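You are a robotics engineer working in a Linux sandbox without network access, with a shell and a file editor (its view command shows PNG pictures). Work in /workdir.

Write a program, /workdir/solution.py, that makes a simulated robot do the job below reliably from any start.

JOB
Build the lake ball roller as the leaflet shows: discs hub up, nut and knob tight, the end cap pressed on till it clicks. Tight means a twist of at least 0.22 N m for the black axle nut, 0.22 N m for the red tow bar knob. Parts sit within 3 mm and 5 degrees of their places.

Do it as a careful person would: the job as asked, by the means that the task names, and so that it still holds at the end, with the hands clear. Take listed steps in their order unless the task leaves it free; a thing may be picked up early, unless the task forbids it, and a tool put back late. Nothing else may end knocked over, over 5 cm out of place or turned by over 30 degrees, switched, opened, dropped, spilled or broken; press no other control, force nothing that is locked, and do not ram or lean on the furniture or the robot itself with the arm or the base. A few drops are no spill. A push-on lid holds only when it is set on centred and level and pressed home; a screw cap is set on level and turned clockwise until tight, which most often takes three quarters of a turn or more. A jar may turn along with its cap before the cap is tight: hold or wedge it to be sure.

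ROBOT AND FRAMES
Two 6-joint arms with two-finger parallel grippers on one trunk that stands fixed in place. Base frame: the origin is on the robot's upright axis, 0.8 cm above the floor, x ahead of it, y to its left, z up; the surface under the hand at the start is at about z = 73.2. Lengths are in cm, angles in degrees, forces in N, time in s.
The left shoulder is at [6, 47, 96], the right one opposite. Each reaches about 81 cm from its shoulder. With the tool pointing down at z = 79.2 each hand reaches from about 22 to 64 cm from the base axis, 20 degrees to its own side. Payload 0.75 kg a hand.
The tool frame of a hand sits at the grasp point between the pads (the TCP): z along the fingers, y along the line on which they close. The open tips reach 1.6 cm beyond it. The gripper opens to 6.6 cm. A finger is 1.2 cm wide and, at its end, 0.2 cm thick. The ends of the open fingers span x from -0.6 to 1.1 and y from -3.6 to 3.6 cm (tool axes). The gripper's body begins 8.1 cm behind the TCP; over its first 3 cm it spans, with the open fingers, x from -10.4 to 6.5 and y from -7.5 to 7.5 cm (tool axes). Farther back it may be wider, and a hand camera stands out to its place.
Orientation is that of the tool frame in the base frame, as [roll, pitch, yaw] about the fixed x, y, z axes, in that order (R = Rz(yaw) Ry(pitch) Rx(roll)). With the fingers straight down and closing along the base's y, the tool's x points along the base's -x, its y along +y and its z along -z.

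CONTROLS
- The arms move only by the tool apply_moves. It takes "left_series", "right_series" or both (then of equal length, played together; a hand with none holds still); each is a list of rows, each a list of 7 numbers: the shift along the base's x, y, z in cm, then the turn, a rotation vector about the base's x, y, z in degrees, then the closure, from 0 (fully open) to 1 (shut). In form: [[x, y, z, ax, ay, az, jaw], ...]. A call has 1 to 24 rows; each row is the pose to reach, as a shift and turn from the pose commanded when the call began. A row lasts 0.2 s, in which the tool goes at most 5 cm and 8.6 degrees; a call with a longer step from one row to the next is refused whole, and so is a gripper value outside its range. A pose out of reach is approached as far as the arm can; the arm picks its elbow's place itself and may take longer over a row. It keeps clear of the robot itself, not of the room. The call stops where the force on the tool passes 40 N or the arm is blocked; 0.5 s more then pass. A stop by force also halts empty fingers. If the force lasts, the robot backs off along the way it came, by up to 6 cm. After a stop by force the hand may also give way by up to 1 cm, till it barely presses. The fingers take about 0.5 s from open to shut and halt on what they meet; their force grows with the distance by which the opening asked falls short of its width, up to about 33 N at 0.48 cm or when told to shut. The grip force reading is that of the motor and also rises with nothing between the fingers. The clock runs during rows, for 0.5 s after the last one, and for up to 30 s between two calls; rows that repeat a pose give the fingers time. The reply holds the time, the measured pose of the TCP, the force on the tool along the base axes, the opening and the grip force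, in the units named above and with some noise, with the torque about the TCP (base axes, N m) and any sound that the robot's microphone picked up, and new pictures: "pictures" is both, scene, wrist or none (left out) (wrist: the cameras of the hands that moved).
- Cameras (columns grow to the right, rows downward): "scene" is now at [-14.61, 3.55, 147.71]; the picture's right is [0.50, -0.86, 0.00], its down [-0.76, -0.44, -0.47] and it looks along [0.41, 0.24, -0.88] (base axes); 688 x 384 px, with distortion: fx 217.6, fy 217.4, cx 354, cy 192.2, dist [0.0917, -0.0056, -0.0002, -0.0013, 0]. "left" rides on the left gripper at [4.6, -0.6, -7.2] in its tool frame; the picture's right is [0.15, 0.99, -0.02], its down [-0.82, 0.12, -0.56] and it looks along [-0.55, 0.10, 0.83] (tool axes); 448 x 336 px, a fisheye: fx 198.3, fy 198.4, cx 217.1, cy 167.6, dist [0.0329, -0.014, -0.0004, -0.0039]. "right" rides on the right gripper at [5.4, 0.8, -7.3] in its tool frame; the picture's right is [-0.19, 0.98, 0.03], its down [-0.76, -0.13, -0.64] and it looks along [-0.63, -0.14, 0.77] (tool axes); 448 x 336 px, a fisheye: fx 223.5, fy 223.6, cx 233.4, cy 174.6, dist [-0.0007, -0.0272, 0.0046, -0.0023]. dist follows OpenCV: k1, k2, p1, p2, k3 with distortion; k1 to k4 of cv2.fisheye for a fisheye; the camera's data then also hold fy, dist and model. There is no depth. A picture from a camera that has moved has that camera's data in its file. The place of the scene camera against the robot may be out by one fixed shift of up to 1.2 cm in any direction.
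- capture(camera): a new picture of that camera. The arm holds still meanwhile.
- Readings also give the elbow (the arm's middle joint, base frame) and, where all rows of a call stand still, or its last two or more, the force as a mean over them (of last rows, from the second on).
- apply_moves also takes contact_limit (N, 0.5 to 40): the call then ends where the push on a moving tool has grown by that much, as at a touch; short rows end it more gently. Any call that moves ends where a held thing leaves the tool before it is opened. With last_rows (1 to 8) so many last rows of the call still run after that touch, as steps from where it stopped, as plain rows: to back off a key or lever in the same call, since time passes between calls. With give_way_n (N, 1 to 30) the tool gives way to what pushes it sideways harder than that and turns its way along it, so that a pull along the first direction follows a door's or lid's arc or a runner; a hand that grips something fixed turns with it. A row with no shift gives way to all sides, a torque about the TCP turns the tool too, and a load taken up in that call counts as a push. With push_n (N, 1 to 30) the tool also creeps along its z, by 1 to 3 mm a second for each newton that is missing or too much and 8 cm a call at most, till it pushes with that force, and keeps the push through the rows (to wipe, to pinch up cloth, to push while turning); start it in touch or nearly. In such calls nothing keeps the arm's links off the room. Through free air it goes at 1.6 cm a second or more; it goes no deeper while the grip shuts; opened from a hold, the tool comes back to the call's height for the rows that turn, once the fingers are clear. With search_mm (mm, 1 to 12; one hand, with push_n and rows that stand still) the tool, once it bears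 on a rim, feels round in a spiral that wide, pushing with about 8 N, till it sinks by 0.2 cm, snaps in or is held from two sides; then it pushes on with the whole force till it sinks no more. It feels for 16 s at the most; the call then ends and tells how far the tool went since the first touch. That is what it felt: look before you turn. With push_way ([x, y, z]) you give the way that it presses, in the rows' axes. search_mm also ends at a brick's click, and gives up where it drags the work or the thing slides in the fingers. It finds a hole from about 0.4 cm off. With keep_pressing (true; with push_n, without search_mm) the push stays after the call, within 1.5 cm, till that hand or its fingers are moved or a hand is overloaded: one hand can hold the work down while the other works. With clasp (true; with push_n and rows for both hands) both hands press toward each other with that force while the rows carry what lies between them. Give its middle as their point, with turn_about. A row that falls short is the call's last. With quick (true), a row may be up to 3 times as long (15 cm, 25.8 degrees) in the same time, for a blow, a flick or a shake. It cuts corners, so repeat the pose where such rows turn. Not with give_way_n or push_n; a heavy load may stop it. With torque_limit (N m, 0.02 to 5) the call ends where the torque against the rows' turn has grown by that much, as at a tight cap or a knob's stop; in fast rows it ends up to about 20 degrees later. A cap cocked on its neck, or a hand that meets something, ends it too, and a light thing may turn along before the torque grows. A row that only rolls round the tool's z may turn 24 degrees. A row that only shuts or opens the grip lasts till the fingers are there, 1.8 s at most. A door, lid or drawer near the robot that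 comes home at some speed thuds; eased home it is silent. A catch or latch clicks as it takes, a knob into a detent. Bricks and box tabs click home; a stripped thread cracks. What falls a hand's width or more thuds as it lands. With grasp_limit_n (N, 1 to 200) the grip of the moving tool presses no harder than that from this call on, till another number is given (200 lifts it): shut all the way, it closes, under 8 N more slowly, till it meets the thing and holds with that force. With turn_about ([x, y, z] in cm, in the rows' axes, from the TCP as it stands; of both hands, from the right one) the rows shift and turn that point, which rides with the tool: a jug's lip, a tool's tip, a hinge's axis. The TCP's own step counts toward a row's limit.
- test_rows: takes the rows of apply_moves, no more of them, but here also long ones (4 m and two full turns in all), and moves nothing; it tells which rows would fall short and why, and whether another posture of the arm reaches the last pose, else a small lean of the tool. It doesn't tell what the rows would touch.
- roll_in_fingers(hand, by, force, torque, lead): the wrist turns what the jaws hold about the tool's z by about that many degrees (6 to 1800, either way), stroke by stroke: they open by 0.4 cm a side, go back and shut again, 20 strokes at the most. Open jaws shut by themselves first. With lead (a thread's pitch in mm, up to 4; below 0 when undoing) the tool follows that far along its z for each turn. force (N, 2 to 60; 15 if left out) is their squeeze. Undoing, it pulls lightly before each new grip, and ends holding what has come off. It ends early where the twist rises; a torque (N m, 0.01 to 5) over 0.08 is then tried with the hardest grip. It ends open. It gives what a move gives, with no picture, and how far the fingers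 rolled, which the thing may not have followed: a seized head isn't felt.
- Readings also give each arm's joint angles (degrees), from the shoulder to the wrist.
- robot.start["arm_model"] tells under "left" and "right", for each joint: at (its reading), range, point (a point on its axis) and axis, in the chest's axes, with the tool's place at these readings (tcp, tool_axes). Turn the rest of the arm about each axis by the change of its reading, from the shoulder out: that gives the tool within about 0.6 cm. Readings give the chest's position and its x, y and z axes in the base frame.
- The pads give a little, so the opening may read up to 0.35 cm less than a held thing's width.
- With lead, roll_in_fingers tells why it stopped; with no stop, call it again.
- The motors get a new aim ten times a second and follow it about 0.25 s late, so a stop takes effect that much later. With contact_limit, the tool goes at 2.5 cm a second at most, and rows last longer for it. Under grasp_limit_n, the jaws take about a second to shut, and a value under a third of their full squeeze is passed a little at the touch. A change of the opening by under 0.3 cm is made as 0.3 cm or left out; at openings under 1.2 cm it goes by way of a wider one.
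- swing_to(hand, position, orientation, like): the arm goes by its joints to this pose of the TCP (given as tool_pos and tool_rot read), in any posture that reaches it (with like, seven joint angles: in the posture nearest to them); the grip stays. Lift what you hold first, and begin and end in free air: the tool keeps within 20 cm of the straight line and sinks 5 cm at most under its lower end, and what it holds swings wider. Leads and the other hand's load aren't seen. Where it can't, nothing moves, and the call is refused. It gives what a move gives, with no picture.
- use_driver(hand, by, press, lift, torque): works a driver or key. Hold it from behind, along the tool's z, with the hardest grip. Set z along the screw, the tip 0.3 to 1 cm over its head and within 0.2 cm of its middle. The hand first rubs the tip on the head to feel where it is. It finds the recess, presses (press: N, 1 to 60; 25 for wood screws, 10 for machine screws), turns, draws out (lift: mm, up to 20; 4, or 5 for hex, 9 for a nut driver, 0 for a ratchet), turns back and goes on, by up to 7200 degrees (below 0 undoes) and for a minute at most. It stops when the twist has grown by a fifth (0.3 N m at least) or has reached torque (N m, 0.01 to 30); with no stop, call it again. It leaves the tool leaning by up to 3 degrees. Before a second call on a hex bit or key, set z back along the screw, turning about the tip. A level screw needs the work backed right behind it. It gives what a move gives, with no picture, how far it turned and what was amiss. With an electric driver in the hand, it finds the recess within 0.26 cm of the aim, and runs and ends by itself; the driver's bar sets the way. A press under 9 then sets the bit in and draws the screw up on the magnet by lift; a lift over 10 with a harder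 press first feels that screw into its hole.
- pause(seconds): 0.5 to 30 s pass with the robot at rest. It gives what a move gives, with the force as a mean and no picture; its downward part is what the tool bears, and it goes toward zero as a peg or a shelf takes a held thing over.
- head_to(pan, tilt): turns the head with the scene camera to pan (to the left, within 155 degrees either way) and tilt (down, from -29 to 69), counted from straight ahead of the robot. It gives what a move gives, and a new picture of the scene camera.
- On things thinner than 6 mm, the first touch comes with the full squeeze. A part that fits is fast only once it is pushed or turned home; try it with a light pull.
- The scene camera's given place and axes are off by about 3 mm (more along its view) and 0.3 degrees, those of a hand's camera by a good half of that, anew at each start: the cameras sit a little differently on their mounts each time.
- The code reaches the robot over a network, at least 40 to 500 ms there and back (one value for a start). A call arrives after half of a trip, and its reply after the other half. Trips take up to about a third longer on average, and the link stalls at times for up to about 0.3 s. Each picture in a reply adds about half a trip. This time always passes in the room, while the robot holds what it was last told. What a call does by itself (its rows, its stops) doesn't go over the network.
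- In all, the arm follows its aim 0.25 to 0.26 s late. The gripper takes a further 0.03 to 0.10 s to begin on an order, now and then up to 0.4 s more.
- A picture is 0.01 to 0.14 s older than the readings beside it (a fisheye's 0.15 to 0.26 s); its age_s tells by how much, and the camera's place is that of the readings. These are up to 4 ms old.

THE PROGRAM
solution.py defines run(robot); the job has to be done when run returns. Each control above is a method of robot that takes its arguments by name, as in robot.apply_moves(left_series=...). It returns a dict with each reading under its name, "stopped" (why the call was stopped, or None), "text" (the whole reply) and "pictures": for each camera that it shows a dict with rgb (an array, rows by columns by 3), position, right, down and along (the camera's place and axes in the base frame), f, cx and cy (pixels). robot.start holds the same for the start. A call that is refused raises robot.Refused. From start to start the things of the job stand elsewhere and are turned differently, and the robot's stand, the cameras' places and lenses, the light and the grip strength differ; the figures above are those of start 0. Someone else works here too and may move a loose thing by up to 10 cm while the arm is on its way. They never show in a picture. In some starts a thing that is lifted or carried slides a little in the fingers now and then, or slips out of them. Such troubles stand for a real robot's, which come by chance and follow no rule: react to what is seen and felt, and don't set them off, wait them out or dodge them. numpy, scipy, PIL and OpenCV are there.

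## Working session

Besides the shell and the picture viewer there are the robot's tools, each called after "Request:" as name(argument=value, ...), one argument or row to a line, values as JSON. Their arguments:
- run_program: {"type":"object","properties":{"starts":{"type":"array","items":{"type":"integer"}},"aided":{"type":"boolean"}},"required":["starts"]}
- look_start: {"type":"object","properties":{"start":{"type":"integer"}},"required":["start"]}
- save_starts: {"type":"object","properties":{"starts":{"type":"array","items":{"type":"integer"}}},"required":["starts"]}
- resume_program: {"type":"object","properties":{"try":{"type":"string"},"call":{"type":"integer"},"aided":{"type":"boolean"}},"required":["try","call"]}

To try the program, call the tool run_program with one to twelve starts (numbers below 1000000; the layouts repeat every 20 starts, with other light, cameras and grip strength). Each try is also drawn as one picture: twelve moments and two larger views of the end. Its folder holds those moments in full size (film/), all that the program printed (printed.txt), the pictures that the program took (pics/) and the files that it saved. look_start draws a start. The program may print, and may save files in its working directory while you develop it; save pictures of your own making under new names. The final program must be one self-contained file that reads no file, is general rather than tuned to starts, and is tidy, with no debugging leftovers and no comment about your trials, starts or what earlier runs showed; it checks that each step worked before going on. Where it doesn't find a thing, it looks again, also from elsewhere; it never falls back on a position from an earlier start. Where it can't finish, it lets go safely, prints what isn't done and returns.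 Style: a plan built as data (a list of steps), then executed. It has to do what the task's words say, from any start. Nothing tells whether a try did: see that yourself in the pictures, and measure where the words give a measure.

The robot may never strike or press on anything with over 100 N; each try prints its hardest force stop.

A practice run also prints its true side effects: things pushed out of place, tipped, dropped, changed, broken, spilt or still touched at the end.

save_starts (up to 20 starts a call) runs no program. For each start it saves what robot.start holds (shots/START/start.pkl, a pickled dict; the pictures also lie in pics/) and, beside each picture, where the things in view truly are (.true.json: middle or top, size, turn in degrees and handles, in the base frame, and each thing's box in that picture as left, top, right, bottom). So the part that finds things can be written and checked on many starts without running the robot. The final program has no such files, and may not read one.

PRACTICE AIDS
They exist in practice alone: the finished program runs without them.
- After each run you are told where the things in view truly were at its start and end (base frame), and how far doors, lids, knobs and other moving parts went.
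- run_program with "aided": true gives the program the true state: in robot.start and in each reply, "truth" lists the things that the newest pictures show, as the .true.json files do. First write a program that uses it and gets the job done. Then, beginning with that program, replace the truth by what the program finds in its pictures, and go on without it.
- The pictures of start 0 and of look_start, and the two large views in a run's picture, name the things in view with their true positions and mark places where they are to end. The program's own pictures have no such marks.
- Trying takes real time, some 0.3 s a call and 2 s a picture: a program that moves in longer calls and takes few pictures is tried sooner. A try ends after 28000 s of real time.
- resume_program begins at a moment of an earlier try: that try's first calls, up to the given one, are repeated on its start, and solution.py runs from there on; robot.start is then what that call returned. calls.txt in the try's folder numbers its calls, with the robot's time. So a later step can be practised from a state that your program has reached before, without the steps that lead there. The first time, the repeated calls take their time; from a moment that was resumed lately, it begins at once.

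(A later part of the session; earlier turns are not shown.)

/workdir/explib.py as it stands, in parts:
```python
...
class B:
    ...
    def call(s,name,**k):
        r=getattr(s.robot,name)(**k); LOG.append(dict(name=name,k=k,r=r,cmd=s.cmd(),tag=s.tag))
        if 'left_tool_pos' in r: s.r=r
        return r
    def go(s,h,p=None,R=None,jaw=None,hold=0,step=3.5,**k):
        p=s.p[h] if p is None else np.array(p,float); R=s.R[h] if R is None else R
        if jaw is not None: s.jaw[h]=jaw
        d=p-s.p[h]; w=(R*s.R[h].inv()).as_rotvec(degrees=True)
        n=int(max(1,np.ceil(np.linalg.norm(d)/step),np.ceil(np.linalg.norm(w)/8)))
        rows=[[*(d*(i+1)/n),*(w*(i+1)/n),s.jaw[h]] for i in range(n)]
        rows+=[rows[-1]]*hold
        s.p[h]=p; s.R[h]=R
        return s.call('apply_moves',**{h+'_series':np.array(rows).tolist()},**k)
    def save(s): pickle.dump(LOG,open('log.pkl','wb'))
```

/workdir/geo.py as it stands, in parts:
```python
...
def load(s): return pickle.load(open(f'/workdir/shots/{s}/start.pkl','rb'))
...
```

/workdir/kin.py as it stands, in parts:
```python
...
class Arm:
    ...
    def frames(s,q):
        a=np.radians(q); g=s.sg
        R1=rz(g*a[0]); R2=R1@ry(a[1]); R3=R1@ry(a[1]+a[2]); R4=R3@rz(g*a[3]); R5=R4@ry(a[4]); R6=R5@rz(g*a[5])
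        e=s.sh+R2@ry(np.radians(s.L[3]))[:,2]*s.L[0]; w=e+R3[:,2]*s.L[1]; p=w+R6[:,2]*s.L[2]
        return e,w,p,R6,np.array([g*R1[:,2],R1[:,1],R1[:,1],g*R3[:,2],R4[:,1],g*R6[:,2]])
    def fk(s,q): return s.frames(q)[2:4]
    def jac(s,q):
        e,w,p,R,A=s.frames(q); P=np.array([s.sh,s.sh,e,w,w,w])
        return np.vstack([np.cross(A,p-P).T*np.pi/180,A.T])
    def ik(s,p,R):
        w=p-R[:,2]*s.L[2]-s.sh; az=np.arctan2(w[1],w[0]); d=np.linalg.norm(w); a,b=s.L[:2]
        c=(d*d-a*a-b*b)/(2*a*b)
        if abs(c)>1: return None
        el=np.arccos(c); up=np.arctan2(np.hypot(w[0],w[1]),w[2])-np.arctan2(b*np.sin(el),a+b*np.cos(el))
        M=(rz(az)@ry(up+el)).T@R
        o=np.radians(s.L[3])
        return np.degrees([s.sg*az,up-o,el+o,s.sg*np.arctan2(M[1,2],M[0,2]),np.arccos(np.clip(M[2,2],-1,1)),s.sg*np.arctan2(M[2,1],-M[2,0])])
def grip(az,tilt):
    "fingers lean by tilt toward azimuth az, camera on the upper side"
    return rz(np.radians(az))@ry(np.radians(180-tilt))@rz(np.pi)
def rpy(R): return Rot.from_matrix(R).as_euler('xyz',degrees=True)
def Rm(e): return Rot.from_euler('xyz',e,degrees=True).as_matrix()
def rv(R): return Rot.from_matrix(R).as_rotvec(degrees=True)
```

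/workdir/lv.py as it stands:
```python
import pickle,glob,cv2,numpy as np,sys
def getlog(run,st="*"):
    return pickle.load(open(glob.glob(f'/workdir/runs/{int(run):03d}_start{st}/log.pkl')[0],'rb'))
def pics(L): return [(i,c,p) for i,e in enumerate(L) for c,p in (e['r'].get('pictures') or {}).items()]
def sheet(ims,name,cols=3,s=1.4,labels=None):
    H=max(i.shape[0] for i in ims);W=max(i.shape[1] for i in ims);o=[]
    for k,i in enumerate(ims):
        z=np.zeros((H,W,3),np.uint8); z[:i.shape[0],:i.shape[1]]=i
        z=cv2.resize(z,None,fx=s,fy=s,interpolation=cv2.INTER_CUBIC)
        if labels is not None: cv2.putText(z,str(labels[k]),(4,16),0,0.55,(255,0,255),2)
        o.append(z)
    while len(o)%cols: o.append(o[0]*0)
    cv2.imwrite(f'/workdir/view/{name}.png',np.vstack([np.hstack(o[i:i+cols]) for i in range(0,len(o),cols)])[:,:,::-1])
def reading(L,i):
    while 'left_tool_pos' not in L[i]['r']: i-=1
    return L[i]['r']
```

```bash
cd /workdir; cat > calib1.py <<'E'
import pickle,numpy as np,pnp
from kin import *
from geo import axes
from scipy.optimize import least_squares
np.set_printoptions(precision=2,suppress=True,linewidth=220)
D=pickle.load(open('cal.pkl','rb'))
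def grav(A,q):
    e,w,p,R,ax=A.frames(q); P=np.array([A.sh,A.sh,e,w,w,w]); t=np.zeros(6)
    for m,c,n in((.8,(A.sh+e)/2,2),(.8,(e+w)/2,3),(.9,w+R[:,2]*7-R[:,0]*.8,6)):
        t[:n]+=(np.cross(c-P[:n],[0,0,-m*9.81/100])*ax[:n]).sum(1)
    return t
for key,rows in D.items():
    if key[1]=='right': continue
    A=Arm(key[1]); S=[]
    for i,p,r,f,cmd in rows:
        q=np.array(r[key[1]+'_joint angles'])[J]; t=np.array(r[key[1]+'_tool_pos']); R=Rm(r[key[1]+'_tool_rot']); x=f[0]
        Q=Rot.from_rotvec(x[3:],degrees=True); dt=p['position']+x[:3]+Q.apply(t-p['position'])-t
        qc=A.ik(*cmd)
        S.append((q,R,np.r_[dt,x[3:]],f[1],A.jac(q),grav(A,q),np.clip((qc-q)/.2,-1,1),t))
    def basis(s,mode):
        q,R,y,sd,Jm,g,sg,t=s; B=[]
        if 'o' in mode: B.append(Jm)
        if 'g' in mode: B.append((Jm*g)[:,1:5])
        if 'b' in mode: B.append(Jm*sg)
        if 't' in mode: B.append(np.vstack([R,0*R]))
        if 'r' in mode: B.append(np.vstack([0*R,R]))
        if 'T' in mode: B.append(np.eye(6)[:,:3])
        if 'R' in mode: B.append(np.eye(6)[:,3:])
        if 'O' in mode: B.append(np.vstack([0*Jm[:3],Jm[3:]]))
        return np.hstack(B)
    for mode in('o','ot','otr','ogt','ogtr','ogtrT','ogtrb','ogtrTb','ogtrTR','tTRr'):
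        B=np.vstack([basis(s,mode) for s in S]); y=np.hstack([s[2] for s in S]); w=1/np.hstack([s[3]+.03 for s in S])
        x=least_squares(lambda x:np.r_[(B@x-y)*w,x*.2],np.zeros(B.shape[1]),loss='soft_l1').x
        res=(B@x-y).reshape(-1,6)
        print(key,mode,len(S),np.median(abs(res),0)*1.5, x if mode in('ogtr','ogtrTb','ogtrT') else '')
E
python3 calib1.py
```

```text
(0, 'left') o 22 [0.15 0.37 0.11 0.38 0.23 0.1 ] 
(0, 'left') ot 22 [0.15 0.21 0.06 0.13 0.23 0.03] 
(0, 'left') otr 22 [0.17 0.22 0.06 0.14 0.2  0.03] 
(0, 'left') ogt 22 [0.16 0.21 0.05 0.13 0.14 0.04] 
(0, 'left') ogtr 22 [0.19 0.21 0.05 0.14 0.16 0.02] [ 0.1   0.76 -1.64 -1.28  1.48 -0.04  0.01  0.26  0.25 -0.17  0.34  0.31 -0.27  0.11  0.06  0.76]
(0, 'left') ogtrT 22 [0.08 0.07 0.05 0.15 0.21 0.02] [ 0.37  0.06 -0.93 -1.3   1.47 -0.01  0.04  0.21  0.21 -0.16 -0.11  0.35 -0.06  0.25  0.07  0.55  0.58 -0.19  0.32]
(0, 'left') ogtrb 22 [0.18 0.21 0.05 0.15 0.17 0.03] 
(0, 'left') ogtrTb 22 [0.08 0.08 0.06 0.15 0.21 0.03] [ 0.37  0.06 -0.95 -1.3   1.47 -0.    0.04  0.22  0.27 -0.12  0.01 -0.01  0.01  0.02  0.01 -0.01 -0.11  0.35 -0.07  0.24  0.09  0.55  0.57 -0.19  0.32]
(0, 'left') ogtrTR 22 [0.08 0.07 0.06 0.11 0.19 0.02] 
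(0, 'left') tTRr 22 [0.21 0.18 0.33 0.09 1.28 0.71] 
(2, 'left') o 21 [0.44 0.18 0.25 0.34 0.54 0.13] 
(2, 'left') ot 21 [0.25 0.13 0.17 0.52 0.37 0.08] 
(2, 'left') otr 21 [0.22 0.15 0.16 0.22 0.37 0.06] 
(2, 'left') ogt 21 [0.2  0.11 0.18 0.38 0.38 0.09] 
(2, 'left') ogtr 21 [0.22 0.16 0.17 0.19 0.46 0.07] [ 0.3   0.09 -0.06 -0.44  0.2  -1.35 -0.    0.05 -0.69  0.1   0.13 -0.02 -0.28 -0.13 -0.39  0.21]
(2, 'left') ogtrT 21 [0.07 0.07 0.15 0.19 0.45 0.06] [-0.08 -0.39  0.54 -0.44  0.21 -1.47  0.03 -0.02 -0.62 -0.07  0.17 -0.09 -0.58 -0.3  -0.37  0.43  0.41 -0.3  -0.27]
(2, 'left') ogtrb 21 [0.19 0.12 0.1  0.17 0.4  0.04] 
(2, 'left') ogtrTb 21 [0.08 0.06 0.12 0.16 0.38 0.04] [-0.08 -0.31  0.31 -0.48  0.2  -1.54  0.01  0.04 -1.13 -0.01  0.02 -0.05  0.08 -0.08 -0.03 -0.03  0.18 -0.07 -0.63 -0.32 -0.38  0.34  0.39 -0.29 -0.36]
(2, 'left') ogtrTR 21 [0.1  0.06 0.17 0.16 0.26 0.05] 
(2, 'left') tTRr 21 [0.12 0.24 0.18 0.49 0.19 0.13] 
(13, 'left') o 13 [0.27 0.29 0.11 0.17 0.31 0.06] 
(13, 'left') ot 13 [0.35 0.23 0.13 0.1  0.14 0.04] 
(13, 'left') otr 13 [0.31 0.2  0.12 0.13 0.17 0.04] 
(13, 'left') ogt 13 [0.28 0.23 0.1  0.1  0.21 0.04] 
(13, 'left') ogtr 13 [0.24 0.19 0.1  0.11 0.19 0.03] [-0.31 -1.07  1.73  1.06 -1.41 -0.14  0.04 -0.31 -0.16 -0.01 -0.32 -0.02  0.13 -0.11 -0.06  0.59]
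(13, 'left') ogtrT 13 [0.07 0.07 0.05 0.09 0.17 0.04] [-0.24  0.32  0.32  1.07 -1.41 -0.23 -0.04 -0.19 -0.16 -0.04 -0.09  0.02 -0.27 -0.11 -0.04  0.42 -0.61  0.17 -0.35]
(13, 'left') ogtrb 13 [0.25 0.2  0.11 0.12 0.16 0.03] 
(13, 'left') ogtrTb 13 [0.06 0.08 0.06 0.12 0.15 0.03] [-0.25  0.32  0.21  1.07 -1.4  -0.26 -0.04 -0.16 -0.09 -0.13 -0.03  0.01 -0.01  0.02 -0.01  0.03 -0.09  0.02 -0.26 -0.1  -0.03  0.37 -0.61  0.17 -0.33]
(13, 'left') ogtrTR 13 [0.08 0.07 0.05 0.07 0.11 0.02] 
(13, 'left') tTRr 13 [0.16 0.22 0.25 0.25 0.66 0.81] 
(18, 'left') o 14 [0.34 0.12 0.09 0.19 0.17 0.05] 
(18, 'left') ot 14 [0.32 0.05 0.09 0.19 0.17 0.05] 
(18, 'left') otr 14 [0.31 0.03 0.08 0.19 0.15 0.04] 
(18, 'left') ogt 14 [0.24 0.06 0.04 0.14 0.29 0.05] 
(18, 'left') ogtr 14 [0.25 0.07 0.04 0.13 0.21 0.05] [ 0.41 -0.46  0.97 -0.93 -0.6   0.15  0.02 -0.23  1.02  0.25  0.02  0.08  0.03  0.12  0.14 -2.08]
(18, 'left') ogtrT 14 [0.12 0.06 0.05 0.15 0.16 0.04] [ 0.57  0.05  0.33 -0.93 -0.62  0.2  -0.01 -0.15  0.76  0.15  0.01  0.05 -0.02  0.17  0.09 -2.19 -0.3   0.11 -0.03]
(18, 'left') ogtrb 14 [0.26 0.08 0.05 0.1  0.31 0.03] 
(18, 'left') ogtrTb 14 [0.1  0.07 0.05 0.13 0.18 0.02] [ 0.56  0.09  0.31 -0.92 -0.64  0.48 -0.01 -0.14  1.    0.31  0.    0.01  0.02  0.02  0.09 -0.02  0.02  0.06 -0.01  0.18  0.13 -1.9  -0.3   0.11 -0.  ]
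(18, 'left') ogtrTR 14 [0.09 0.05 0.05 0.07 0.16 0.04] 
(18, 'left') tTRr 14 [0.11 0.11 0.25 0.5  0.21 0.3 ] 
```

```bash
cd /workdir
python3 - <<'E'
from lv import *; from kin import *
np.set_printoptions(precision=2,suppress=True,linewidth=220)
exec(open('calib1.py').read().split("for key")[0].split("D=pickle")[1].split("\n",1)[1])
for s in(0,2,13,18):
  L=getlog(6,s)
  for h in('left','right'):
    A=Arm(h); R=[]
    for i in range(2,len(L)):
        e=L[i]
        if e['name']!='apply_moves' or h+'_series' not in e['k'] or e['tag']=='shape': continue
        q=np.array(e['r'][h+'_joint angles'])[J]; q0=np.array(reading(L,i-1)[h+'_joint angles'])[J]
        # end direction of each joint
        rows=np.array(e['k'][h+'_series']); p1,R1=e['cmd'][h]; c=A.ik(p1,R1); p0,R0=L[i-1]['cmd'][h]
        cb=A.ik(p1+(p0-p1)*min(1,2.5/np.linalg.norm(p0-p1)),R1 if np.linalg.norm(p0-p1)>10 else R0) if np.linalg.norm(p0-p1)>10 else A.ik(p0,R0)
        R.append((q-c,np.sign(q-q0)*(abs(q-q0)>.7)*(np.sign(c-cb)==np.sign(q-q0))*(abs(c-cb)>1),grav(A,q)))
    E,S,G=map(np.array,zip(*R)); o=f'{s} {h} '
    for j in range(6):
        k=S[:,j]!=0
        B=np.c_[-S[k,j]] if j not in(1,2,4) else np.c_[-S[k,j],-S[k,j]*abs(G[k,j]),G[k,j]]
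        x=np.linalg.lstsq(B,E[k,j],rcond=None)[0]; o+=f'|q{j+1} {x} sd{np.std(B@x-E[k,j]):.2f} '
    print(o)
    if s==0 and h=='left':
        for j in(1,2):
            k=np.argsort(G[:,j]); print([(round(G[i,j],1),int(S[i,j]),round(E[i,j],1)) for i in k if S[i,j]].__repr__().replace('np.float64',''))
E
```

```text
0 left |q1 [0.2] sd0.12 |q2 [0.65 0.06 0.18] sd0.19 |q3 [ 0.99 -0.17  0.16] sd0.40 |q4 [0.13] sd0.21 |q5 [ 0.46 -1.14 -0.28] sd0.25 |q6 [0.21] sd0.22 
[((1.3), -1, (0.9)), ((2.0), -1, (1.4)), ((2.9), -1, (1.3)), ((3.8), -1, (1.1)), ((3.9), 1, (-0.3)), ((3.9), -1, (1.8)), ((4.2), 1, (-0.1)), ((4.7), -1, (2.1)), ((4.8), -1, (1.6)), ((5.4), 1, (-0.0)), ((5.8), 1, (0.1)), ((6.3), -1, (2.1)), ((6.6), 1, (0.2)), ((6.8), 1, (-0.0)), ((6.8), -1, (2.4)), ((7.0), -1, (2.3)), ((7.1), -1, (2.1)), ((8.0), -1, (2.8)), ((8.2), 1, (0.3)), ((8.3), 1, (0.2)), ((8.6), 1, (0.7)), ((8.6), 1, (0.3)), ((8.9), 1, (0.3))]
[((3.1), 1, (-0.0)), ((3.1), 1, (0.0)), ((3.2), 1, (-0.1)), ((3.3), 1, (0.2)), ((3.4), -1, (1.2)), ((3.5), -1, (0.8)), ((3.6), -1, (1.6)), ((3.7), -1, (-0.3)), ((3.7), -1, (0.7)), ((3.7), -1, (1.0)), ((3.7), 1, (-0.2)), ((3.8), 1, (0.6)), ((3.9), -1, (1.9)), ((3.9), -1, (1.1)), ((3.9), -1, (1.1)), ((3.9), -1, (0.9)), ((3.9), 1, (0.2)), ((3.9), -1, (0.7)), ((3.9), 1, (0.1)), ((3.9), 1, (0.4)), ((3.9), -1, (1.1)), ((3.9), 1, (0.2)), ((3.9), 1, (0.8)), ((4.0), -1, (0.2)), ((4.0), 1, (0.3)), ((4.0), 1, (0.5)), ((4.0), -1, (1.0)), ((4.0), -1, (0.7)), ((4.0), -1, (1.7)), ((4.0), 1, (-0.2)), ((4.0), -1, (1.0)), ((4.0), -1, (0.8)), ((4.0), -1, (1.0))]
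0 right |q1 [0.09] sd0.07 |q2 [0.71 0.04 0.19] sd0.30 |q3 [ 1.59 -0.32  0.14] sd0.37 |q4 [0.11] sd0.13 |q5 [ 0.24  0.04 -0.34] sd0.27 |q6 [0.04] sd0.18 
2 left |q1 [0.11] sd0.16 |q2 [0.47 0.08 0.19] sd0.20 |q3 [0.18 0.08 0.1 ] sd0.32 |q4 [0.2] sd0.20 |q5 [0.21 0.05 0.23] sd0.20 |q6 [0.18] sd0.27 
2 right |q1 [0.15] sd0.11 |q2 [0.05 0.12 0.18] sd0.15 |q3 [ 0.6  -0.02  0.1 ] sd0.44 |q4 [0.22] sd0.17 |q5 [ 0.36 -0.44  0.02] sd0.21 |q6 [0.17] sd0.20 
13 left |q1 [0.18] sd0.15 |q2 [0.17 0.14 0.17] sd0.20 |q3 [ 0.98 -0.14  0.14] sd0.36 |q4 [0.19] sd0.21 |q5 [ 0.19  0.29 -0.28] sd0.25 |q6 [0.21] sd0.23 
13 right |q1 [0.06] sd0.11 |q2 [ 1.6  -0.1   0.14] sd0.27 |q3 [ 1.72 -0.31  0.16] sd0.41 |q4 [0.26] sd0.20 |q5 [ 0.38 -0.44  0.29] sd0.26 |q6 [0.16] sd0.19 
18 left |q1 [0.16] sd0.14 |q2 [0.37 0.08 0.16] sd0.19 |q3 [-0.09  0.18  0.14] sd0.33 |q4 [0.11] sd0.21 |q5 [ 0.28 -0.18 -0.15] sd0.19 |q6 [0.2] sd0.27 
18 right |q1 [0.16] sd0.12 |q2 [ 1.06 -0.02  0.18] sd0.18 |q3 [-0.22  0.13  0.12] sd0.29 |q4 [0.17] sd0.15 |q5 [ 0.39 -1.38  1.31] sd0.19 |q6 [0.14] sd0.23 
```

```bash
cd /workdir; cat kin.py explib.py > solution.py; cat >> solution.py <<'E'
def q7(q): return [float(x) for x in (q[0],q[1],0,*q[2:])]
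def run(robot):
    b=B(robot); A=Arm('left'); h='left'
    def swing(h,p,R):
        p=np.array(p,float); q=A.ik(p,R); b.p[h]=p; b.R[h]=Rot.from_matrix(R)
        r=b.call('swing_to',hand=h,position=p.tolist(),orientation=rpy(R).tolist(),like=q7(q))
    p=np.array([50,25,109.]);R=grip(-50,35); swing(h,p,R); q0=A.ik(p,R)
    def to(q,**k):
        p,R=A.fk(q); return b.go(h,p,Rot.from_matrix(R),**k)
    for j,st,n in((1,.2,14),(2,.2,12),(0,.1,8),(3,.1,8),(4,.1,8)):
        b.tag=j
        for k in [-n]+list(range(-n+1,6))+list(range(4,-n-1,-1))+[0]:
            to(q0+np.eye(6)[j]*st*k,hold=1)
    b.save()
E
```

```text
(no output)
```

Request:
run_program(
  starts=[0],
  aided=true,
)

```text
start 0: the program ran to its end; ended at 186 s after 161 calls; force stops 0; side effects: none; picture: runs/007_start0/film.png
truly, at the start (base frame, cm): white bush middle [32.1, 7.5, 73.8], turned -108.0 degrees; orange disc middle [60.6, 11.9, 74.0], turned -178.0 degrees; black spacer middle [46.5, 15.7, 74.5], turned 45.0 degrees; green disc middle [42.6, 46.4, 74.0], turned 113.0 degrees; black spacer middle [32.2, -23.7, 74.5], turned -16.0 degrees; green disc middle [67.6, 66.0, 74.0], turned -74.0 degrees; black spacer middle [47.9, 28.0, 74.5], turned -131.0 degrees; green disc middle [47.9, 66.4, 74.0], turned 120.0 degrees; black spacer middle [60.9, -7.1, 74.5], turned 88.0 degrees; orange disc middle [59.9, 49.7, 74.0], turned -176.0 degrees; white bush middle [41.2, -8.2, 73.8], turned -14.0 degrees; grey sleeve middle [48.2, -1.9, 79.0], turned -124.0 degrees; yellow rope bobbin middle [40.3, -13.4, 74.4], turned -43.0 degrees; grey sleeve middle [47.2, -7.4, 79.0], turned 139.0 degrees; side bar middle [38.9, 19.6, 75.2], turned -66.0 degrees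; black axle nut middle [32.1, 2.7, 74.2], turned 33.0 degrees
truly, at the end (base frame, cm): white bush middle [32.1, 7.5, 73.8], turned -108.0 degrees; orange disc middle [60.6, 11.9, 74.0], turned -178.0 degrees; black spacer middle [46.5, 15.7, 74.5], turned 45.0 degrees; green disc middle [42.6, 46.4, 74.0], turned 113.0 degrees; black spacer middle [32.2, -23.7, 74.5], turned -16.0 degrees; green disc middle [67.6, 66.0, 74.0], turned -74.0 degrees; black spacer middle [47.9, 28.0, 74.5], turned -131.0 degrees; green disc middle [47.9, 66.4, 74.0], turned 120.0 degrees; black spacer middle [60.9, -7.1, 74.5], turned 88.0 degrees; orange disc middle [59.9, 49.7, 74.0], turned -176.0 degrees; white bush middle [41.2, -8.2, 73.8], turned -14.0 degrees; grey sleeve middle [48.2, -1.9, 79.0], turned -124.0 degrees; yellow rope bobbin middle [40.3, -13.4, 74.4], turned -43.0 degrees; grey sleeve middle [47.2, -7.4, 79.0], turned 139.0 degrees; side bar middle [38.9, 19.6, 75.2], turned -66.0 degrees; black axle nut middle [32.1, 2.7, 74.2], turned 33.0 degrees
```

```bash
cd /workdir; python3 - <<'E'
from lv import *; from kin import *
np.set_printoptions(precision=2,suppress=True,linewidth=250)
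L=getlog(7); A=Arm('left')
def est(r):
    q=np.array(r['left_joint angles'])[J]; p,R=A.fk(q); Jm=A.jac(q)
    e=np.r_[r['left_tool_pos']-p,rv(Rm(r['left_tool_rot'])@R.T)]; w=np.r_[[1/.005]*3,[1/.03]*3]
    return q+np.linalg.lstsq(np.vstack([Jm*w[:,None],np.eye(6)/.03]),np.r_[e*w,np.zeros(6)],rcond=None)[0]
q0=A.ik(*L[1]['cmd']['left']); print(q0)
for j in(1,2,0,3,4):
    E=[e for e in L if e['tag']==j]
    Q=np.array([est(e['r']) for e in E])-q0; C=np.array([A.ik(*e['cmd']['left']) for e in E])-q0
    print(j,'c',' '.join(f'{x:5.1f}' for x in C[:,j])); print(j,'q',' '.join(f'{x:5.2f}' for x in Q[:,j])); print('  others sd',Q[1:-1].std(0))
E
```

```text
[ 19.84   5.78  83.98  19.34  60.49 144.73]
1 c  -2.8  -2.6  -2.4  -2.2  -2.0  -1.8  -1.6  -1.4  -1.2  -1.0  -0.8  -0.6  -0.4  -0.2  -0.0   0.2   0.4   0.6   0.8   1.0   0.8   0.6   0.4   0.2  -0.0  -0.2  -0.4  -0.6  -0.8  -1.0  -1.2  -1.4  -1.6  -1.8  -2.0  -2.2  -2.4  -2.6  -2.8  -0.0
1 q -0.42 -0.45 -0.47 -0.47 -0.48 -0.46 -0.47 -0.47 -0.45 -0.46 -0.48 -0.47 -0.41 -0.28  0.27  0.45  0.43  0.96  0.96  1.10  1.10  1.09  1.08  1.09  1.08  1.08  1.08  1.10  1.10  1.10  1.09  1.08  0.78  0.69  0.24  0.11 -0.13 -0.42 -0.43 -0.00
  others sd [0.03 0.69 0.12 0.14 0.12 0.13]
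2 c  -2.4  -2.2  -2.0  -1.8  -1.6  -1.4  -1.2  -1.0  -0.8  -0.6  -0.4  -0.2   0.0   0.2   0.4   0.6   0.8   1.0   0.8   0.6   0.4   0.2   0.0  -0.2  -0.4  -0.6  -0.8  -1.0  -1.2  -1.4  -1.6  -1.8  -2.0  -2.2  -2.4   0.0
2 q -1.36 -1.35 -1.35 -1.25 -1.28 -1.20 -0.99 -0.85 -0.85 -0.48 -0.44 -0.19  0.16  0.24  0.46  0.62  0.62  1.24  1.24  1.01  0.85  0.73  0.50  0.33  0.07 -0.31 -0.34 -0.38 -0.68 -0.90 -1.15 -1.33 -1.47 -1.59 -1.71 -0.18
  others sd [0.03 0.13 0.88 0.11 0.14 0.14]
0 c  -0.8  -0.7  -0.6  -0.5  -0.4  -0.3  -0.2  -0.1   0.0   0.1   0.2   0.3   0.4   0.5   0.4   0.3   0.2   0.1   0.0  -0.1  -0.2  -0.3  -0.4  -0.5  -0.6  -0.7  -0.8   0.0
0 q -0.74 -0.75 -0.71 -0.49 -0.36 -0.33 -0.18 -0.18 -0.04  0.08  0.06  0.07  0.24  0.39  0.39  0.39  0.39  0.32  0.25  0.03  0.03 -0.12 -0.12 -0.22 -0.34 -0.34 -0.51 -0.08
  others sd [0.33 0.01 0.09 0.1  0.06 0.15]
3 c  -0.8  -0.7  -0.6  -0.5  -0.4  -0.3  -0.2  -0.1   0.0   0.1   0.2   0.3   0.4   0.5   0.4   0.3   0.2   0.1   0.0  -0.1  -0.2  -0.3  -0.4  -0.5  -0.6  -0.7  -0.8   0.0
3 q -0.65 -0.70 -0.70 -0.71 -0.66 -0.65 -0.66 -0.66 -0.34 -0.34 -0.34 -0.33 -0.34  0.55  0.65  0.14  0.16  0.16  0.14  0.14  0.14 -0.31 -0.33 -0.33 -0.32 -0.33 -1.03 -0.12
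  others sd [0.06 0.02 0.04 0.41 0.05 0.13]
4 c  -0.8  -0.7  -0.6  -0.5  -0.4  -0.3  -0.2  -0.1  -0.0   0.1   0.2   0.3   0.4   0.5   0.4   0.3   0.2   0.1  -0.0  -0.1  -0.2  -0.3  -0.4  -0.5  -0.6  -0.7  -0.8  -0.0
4 q -0.50 -0.49 -0.49 -0.66 -0.65 -0.65 -0.38 -0.38 -0.36 -0.36 -0.25 -0.25 -0.25  0.32  0.50  0.46  0.46  0.43  0.43  0.46  0.44 -0.04 -0.05 -0.06 -0.06 -0.07 -0.29 -0.18
  others sd [0.04 0.02 0.1  0.1  0.39 0.19]
```

```bash
cd /workdir; python3 - <<'E'
from lv import *; from kin import *
np.set_printoptions(precision=2,suppress=True,linewidth=250)
L=getlog(7); A=Arm('left')
q0=A.ik(*L[1]['cmd']['left'])
for j in(1,3):
  for e in [e for e in L if e['tag']==j][:28]:
    r=e['r']; p,R=e['cmd']['left']
    print((A.ik(p,R)-q0)[j].round(1),np.array(r['left_joint angles'])[J],r['left_tool_pos'],r['left_tool_rot'],r['left_force'],r['left_moment'])
E
```

```text
-2.8 [ 19.9   5.4  84.   19.   60.8 144.9] [49.79, 25.06, 109.25] [-179.7, -34.9, -50.3] [6.0, -1.5, -1.0] [-0.06, -0.05, 0.0]
-2.6 [ 19.9   5.3  84.   19.   60.7 144.9] [49.81, 25.06, 109.27] [-179.6, -34.9, -50.2] [7.5, -2.7, 2.9] [0.1, 0.22, -0.08]
-2.4 [ 19.9   5.3  84.   19.3  60.6 144.8] [49.8, 24.98, 109.32] [-179.9, -35.2, -50.0] [5.4, -2.4, -0.5] [0.0, -0.15, 0.02]
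-2.2 [ 19.9   5.3  84.2  19.4  60.6 144.8] [49.78, 24.98, 109.25] [-180.0, -35.1, -50.0] [8.6, -4.0, 3.9] [0.11, 0.16, -0.04]
-2.0 [ 20.    5.3  84.2  19.2  60.5 144.8] [49.81, 25.01, 109.25] [-179.8, -35.1, -50.1] [7.1, -1.3, 3.5] [0.06, 0.27, -0.1]
-1.8 [ 19.9   5.3  84.2  19.4  60.5 144.7] [49.78, 24.98, 109.22] [-179.9, -35.1, -50.2] [6.5, -2.2, 4.2] [0.15, 0.18, -0.04]
-1.6 [ 19.9   5.3  84.2  19.3  60.5 144.6] [49.79, 25.01, 109.21] [-179.8, -35.1, -50.3] [0.0, -0.1, -1.3] [-0.13, -0.17, 0.08]
-1.4 [ 19.9   5.3  84.2  19.3  60.5 144.6] [49.79, 25.01, 109.21] [-179.8, -35.1, -50.3] [2.9, -0.9, 2.1] [0.02, 0.15, 0.0]
-1.2 [ 19.9   5.3  84.2  19.4  60.5 144.5] [49.79, 24.98, 109.22] [-179.9, -35.1, -50.3] [3.1, -1.8, 2.3] [0.05, 0.01, 0.01]
-1.0 [ 19.9   5.3  84.5  19.5  60.4 144.4] [49.75, 24.98, 109.07] [-179.9, -35.0, -50.3] [4.3, -2.5, 3.5] [0.11, 0.23, -0.08]
-0.8 [ 19.9   5.3  84.5  19.1  60.4 144.9] [49.77, 25.09, 109.02] [-179.8, -34.9, -50.0] [-3.1, 1.6, -0.7] [-0.08, -0.01, -0.02]
-0.6 [ 19.9   5.3  84.5  19.1  60.4 144.9] [49.78, 25.09, 109.02] [-179.8, -34.9, -50.0] [-0.8, 1.9, 2.6] [0.04, 0.22, -0.09]
-0.4 [ 19.9   5.4  84.5  19.2  60.4 144.9] [49.77, 25.06, 108.97] [180.0, -34.9, -49.9] [-3.8, 1.3, -0.6] [0.03, -0.08, 0.03]
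-0.2 [ 19.9   5.5  84.5  19.2  60.4 144.9] [49.82, 25.05, 108.88] [179.9, -34.8, -49.8] [-3.5, -0.3, -0.3] [0.04, 0.06, 0.01]
-0.0 [ 19.9   6.1  84.4  19.2  60.7 144.8] [49.85, 24.99, 108.44] [179.5, -34.1, -49.8] [-8.3, 2.4, -4.7] [-0.13, -0.14, 0.01]
0.2 [ 19.9   6.2  84.4  19.2  60.7 144.8] [49.92, 25.01, 108.3] [179.4, -34.0, -49.7] [-1.5, 1.1, 1.7] [0.04, 0.22, -0.09]
0.4 [ 19.9   6.2  84.4  19.2  60.4 144.8] [49.98, 24.98, 108.33] [179.6, -34.2, -49.7] [0.9, 0.4, 3.4] [0.08, 0.24, -0.09]
0.6 [ 19.9   6.8  84.4  19.1  60.5 144.8] [50.05, 24.99, 107.85] [179.3, -33.6, -49.6] [-6.4, 3.4, -3.2] [-0.15, -0.18, 0.04]
0.8 [ 19.9   6.8  84.4  19.1  60.5 144.8] [50.05, 24.99, 107.85] [179.3, -33.6, -49.6] [-2.1, 1.2, -0.5] [0.04, 0.0, -0.04]
1.0 [ 19.9   6.9  84.4  19.1  60.5 144.8] [50.09, 24.96, 107.75] [179.2, -33.5, -49.5] [-3.2, 0.7, 0.8] [0.1, 0.24, -0.09]
0.8 [ 19.9   6.9  84.4  19.1  60.5 144.8] [50.09, 24.96, 107.75] [179.2, -33.5, -49.5] [-3.6, 1.8, 0.2] [0.01, 0.02, -0.07]
0.6 [ 19.9   6.9  84.4  19.1  60.5 144.8] [50.08, 24.96, 107.75] [179.2, -33.5, -49.5] [-5.7, 1.9, -2.9] [-0.14, -0.23, 0.08]
0.4 [ 19.9   6.9  84.4  19.1  60.6 144.9] [50.06, 24.96, 107.75] [179.2, -33.5, -49.5] [-4.7, 2.5, -1.3] [0.07, -0.08, 0.03]
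0.2 [ 19.9   6.9  84.4  19.1  60.7 144.9] [50.03, 24.98, 107.73] [179.1, -33.3, -49.5] [-5.7, 1.6, -3.1] [-0.02, -0.24, 0.04]
-0.0 [ 19.9   6.9  84.4  19.2  60.6 144.8] [50.06, 24.96, 107.76] [179.1, -33.5, -49.5] [1.3, -0.2, 1.3] [0.12, 0.15, -0.07]
-0.2 [ 19.9   6.9  84.4  19.2  60.6 144.8] [50.06, 24.96, 107.76] [179.1, -33.5, -49.5] [-0.9, 0.1, -1.6] [-0.03, -0.12, 0.07]
-0.4 [ 19.9   6.9  84.3  19.1  60.8 144.8] [50.04, 25.0, 107.78] [179.2, -33.4, -49.6] [2.5, -0.2, 0.1] [0.04, 0.24, -0.1]
-0.6 [ 19.9   6.9  84.3  18.9  60.8 144.8] [50.06, 25.03, 107.77] [179.3, -33.3, -49.7] [0.6, 1.8, -2.6] [-0.01, 0.1, -0.07]
-0.8 [ 19.8   6.2  84.6  18.7  60.5 144.7] [50.02, 25.26, 108.21] [-179.9, -33.8, -50.0] [-4.7, 2.1, -1.4] [-0.05, 0.03, -0.01]
-0.7 [ 19.8   6.2  84.6  18.6  60.5 144.7] [50.02, 25.26, 108.21] [-179.9, -33.8, -50.0] [-5.2, 2.2, -1.8] [-0.05, 0.01, -0.01]
-0.6 [ 19.8   6.2  84.6  18.6  60.5 144.7] [50.02, 25.26, 108.21] [-179.9, -33.8, -50.0] [-4.5, 2.4, -1.3] [-0.02, 0.05, -0.01]
-0.5 [ 19.8   6.2  84.5  18.6  60.5 144.7] [50.03, 25.26, 108.21] [-179.9, -33.8, -50.0] [-2.1, 1.5, -0.2] [-0.02, 0.14, -0.07]
-0.4 [ 19.8   6.2  84.5  18.7  60.5 144.7] [50.02, 25.26, 108.21] [-179.9, -33.8, -50.0] [-5.4, 1.4, -1.8] [0.08, -0.03, 0.02]
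-0.3 [ 19.8   6.2  84.5  18.7  60.5 144.7] [50.01, 25.23, 108.21] [-179.9, -33.8, -50.0] [-3.4, 1.9, -0.4] [0.07, 0.07, -0.05]
-0.2 [ 19.9   6.2  84.5  18.7  60.5 144.7] [50.01, 25.21, 108.22] [-179.9, -33.8, -50.0] [-3.0, 0.9, 0.2] [0.05, 0.08, -0.04]
-0.1 [ 19.9   6.2  84.5  18.7  60.5 144.7] [50.01, 25.21, 108.22] [-179.9, -33.8, -50.0] [-3.6, 1.3, -0.4] [0.06, 0.09, -0.04]
0.0 [ 19.9   6.2  84.5  19.   60.6 144.7] [49.93, 25.1, 108.24] [179.7, -33.9, -49.8] [-5.6, 1.1, -1.4] [0.06, 0.03, -0.03]
0.1 [ 19.9   6.2  84.5  19.   60.6 144.7] [49.93, 25.1, 108.24] [179.7, -33.9, -49.8] [-5.1, 1.3, -2.0] [0.08, 0.06, -0.04]
0.2 [ 19.9   6.2  84.5  19.   60.6 144.7] [49.93, 25.1, 108.24] [179.7, -33.9, -49.8] [-4.2, 1.7, -2.2] [0.06, 0.03, -0.02]
0.3 [ 19.9   6.2  84.5  19.   60.6 144.7] [49.92, 25.08, 108.24] [179.7, -33.9, -49.9] [-3.4, 1.9, 0.2] [0.07, 0.07, -0.06]
0.4 [ 20.    6.2  84.5  19.   60.6 144.9] [49.85, 24.98, 108.24] [179.6, -33.9, -49.8] [-4.7, 3.2, -1.9] [0.04, 0.06, -0.06]
0.5 [ 20.    6.2  84.5  19.9  60.6 144.7] [49.78, 24.76, 108.35] [178.8, -34.3, -49.4] [-3.3, 1.0, 0.1] [0.13, 0.16, -0.04]
0.4 [ 19.9   6.2  84.5  20.   60.6 144.6] [49.81, 24.8, 108.35] [178.8, -34.4, -49.5] [-2.3, -0.2, 1.0] [0.13, 0.12, -0.03]
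0.3 [ 19.9   6.2  84.5  19.5  60.6 144.6] [49.86, 24.95, 108.29] [179.3, -34.1, -49.8] [-7.9, 2.7, -4.5] [-0.11, -0.02, 0.04]
0.2 [ 19.9   6.2  84.4  19.5  60.6 144.6] [49.89, 24.94, 108.31] [179.3, -34.2, -49.8] [-8.3, 2.9, -4.1] [-0.03, -0.05, 0.01]
0.1 [ 19.9   6.2  84.4  19.5  60.6 144.6] [49.89, 24.93, 108.31] [179.3, -34.2, -49.8] [-5.2, 0.7, -1.8] [-0.04, -0.01, 0.01]
0.0 [ 19.9   6.2  84.4  19.5  60.6 144.5] [49.91, 24.98, 108.31] [179.4, -34.2, -49.9] [-5.0, 1.1, -1.8] [0.01, -0.07, 0.06]
-0.1 [ 19.9   6.2  84.4  19.5  60.6 144.5] [49.91, 24.98, 108.31] [179.4, -34.2, -49.9] [-4.1, 0.3, -1.0] [0.02, -0.08, 0.03]
-0.2 [ 19.9   6.2  84.4  19.5  60.6 144.5] [49.91, 24.98, 108.31] [179.4, -34.2, -49.9] [-4.4, 0.7, -1.9] [0.0, -0.07, 0.05]
-0.3 [ 19.9   6.2  84.4  19.   60.6 144.5] [49.96, 25.09, 108.25] [179.8, -34.0, -50.1] [-2.3, 1.4, 0.2] [-0.06, 0.09, -0.01]
-0.4 [ 19.9   6.2  84.4  19.   60.6 144.5] [49.96, 25.09, 108.25] [179.8, -33.9, -50.1] [-4.8, 2.1, 0.3] [-0.02, 0.05, 0.0]
-0.5 [ 19.9   6.2  84.4  19.   60.6 144.5] [49.96, 25.09, 108.25] [179.8, -33.9, -50.1] [-1.2, -0.5, 0.7] [-0.03, 0.09, -0.01]
-0.6 [ 19.8   6.2  84.4  19.   60.6 144.4] [49.96, 25.1, 108.25] [179.9, -33.9, -50.2] [-4.8, 0.9, -1.0] [-0.02, -0.06, 0.0]
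-0.7 [ 19.8   6.2  84.4  19.   60.6 144.4] [49.96, 25.11, 108.25] [179.9, -33.9, -50.2] [-3.8, 0.6, -1.0] [-0.01, 0.0, 0.04]
-0.8 [ 19.8   6.2  84.4  18.3  60.6 144.8] [50.02, 25.31, 108.2] [-179.6, -33.6, -50.1] [-2.9, 0.7, -0.4] [0.1, 0.08, -0.04]
0.0 [ 19.8   6.2  84.4  19.2  60.6 144.8] [49.96, 25.06, 108.3] [179.4, -34.0, -49.6] [-0.9, -0.2, 1.7] [0.1, 0.16, -0.07]
```

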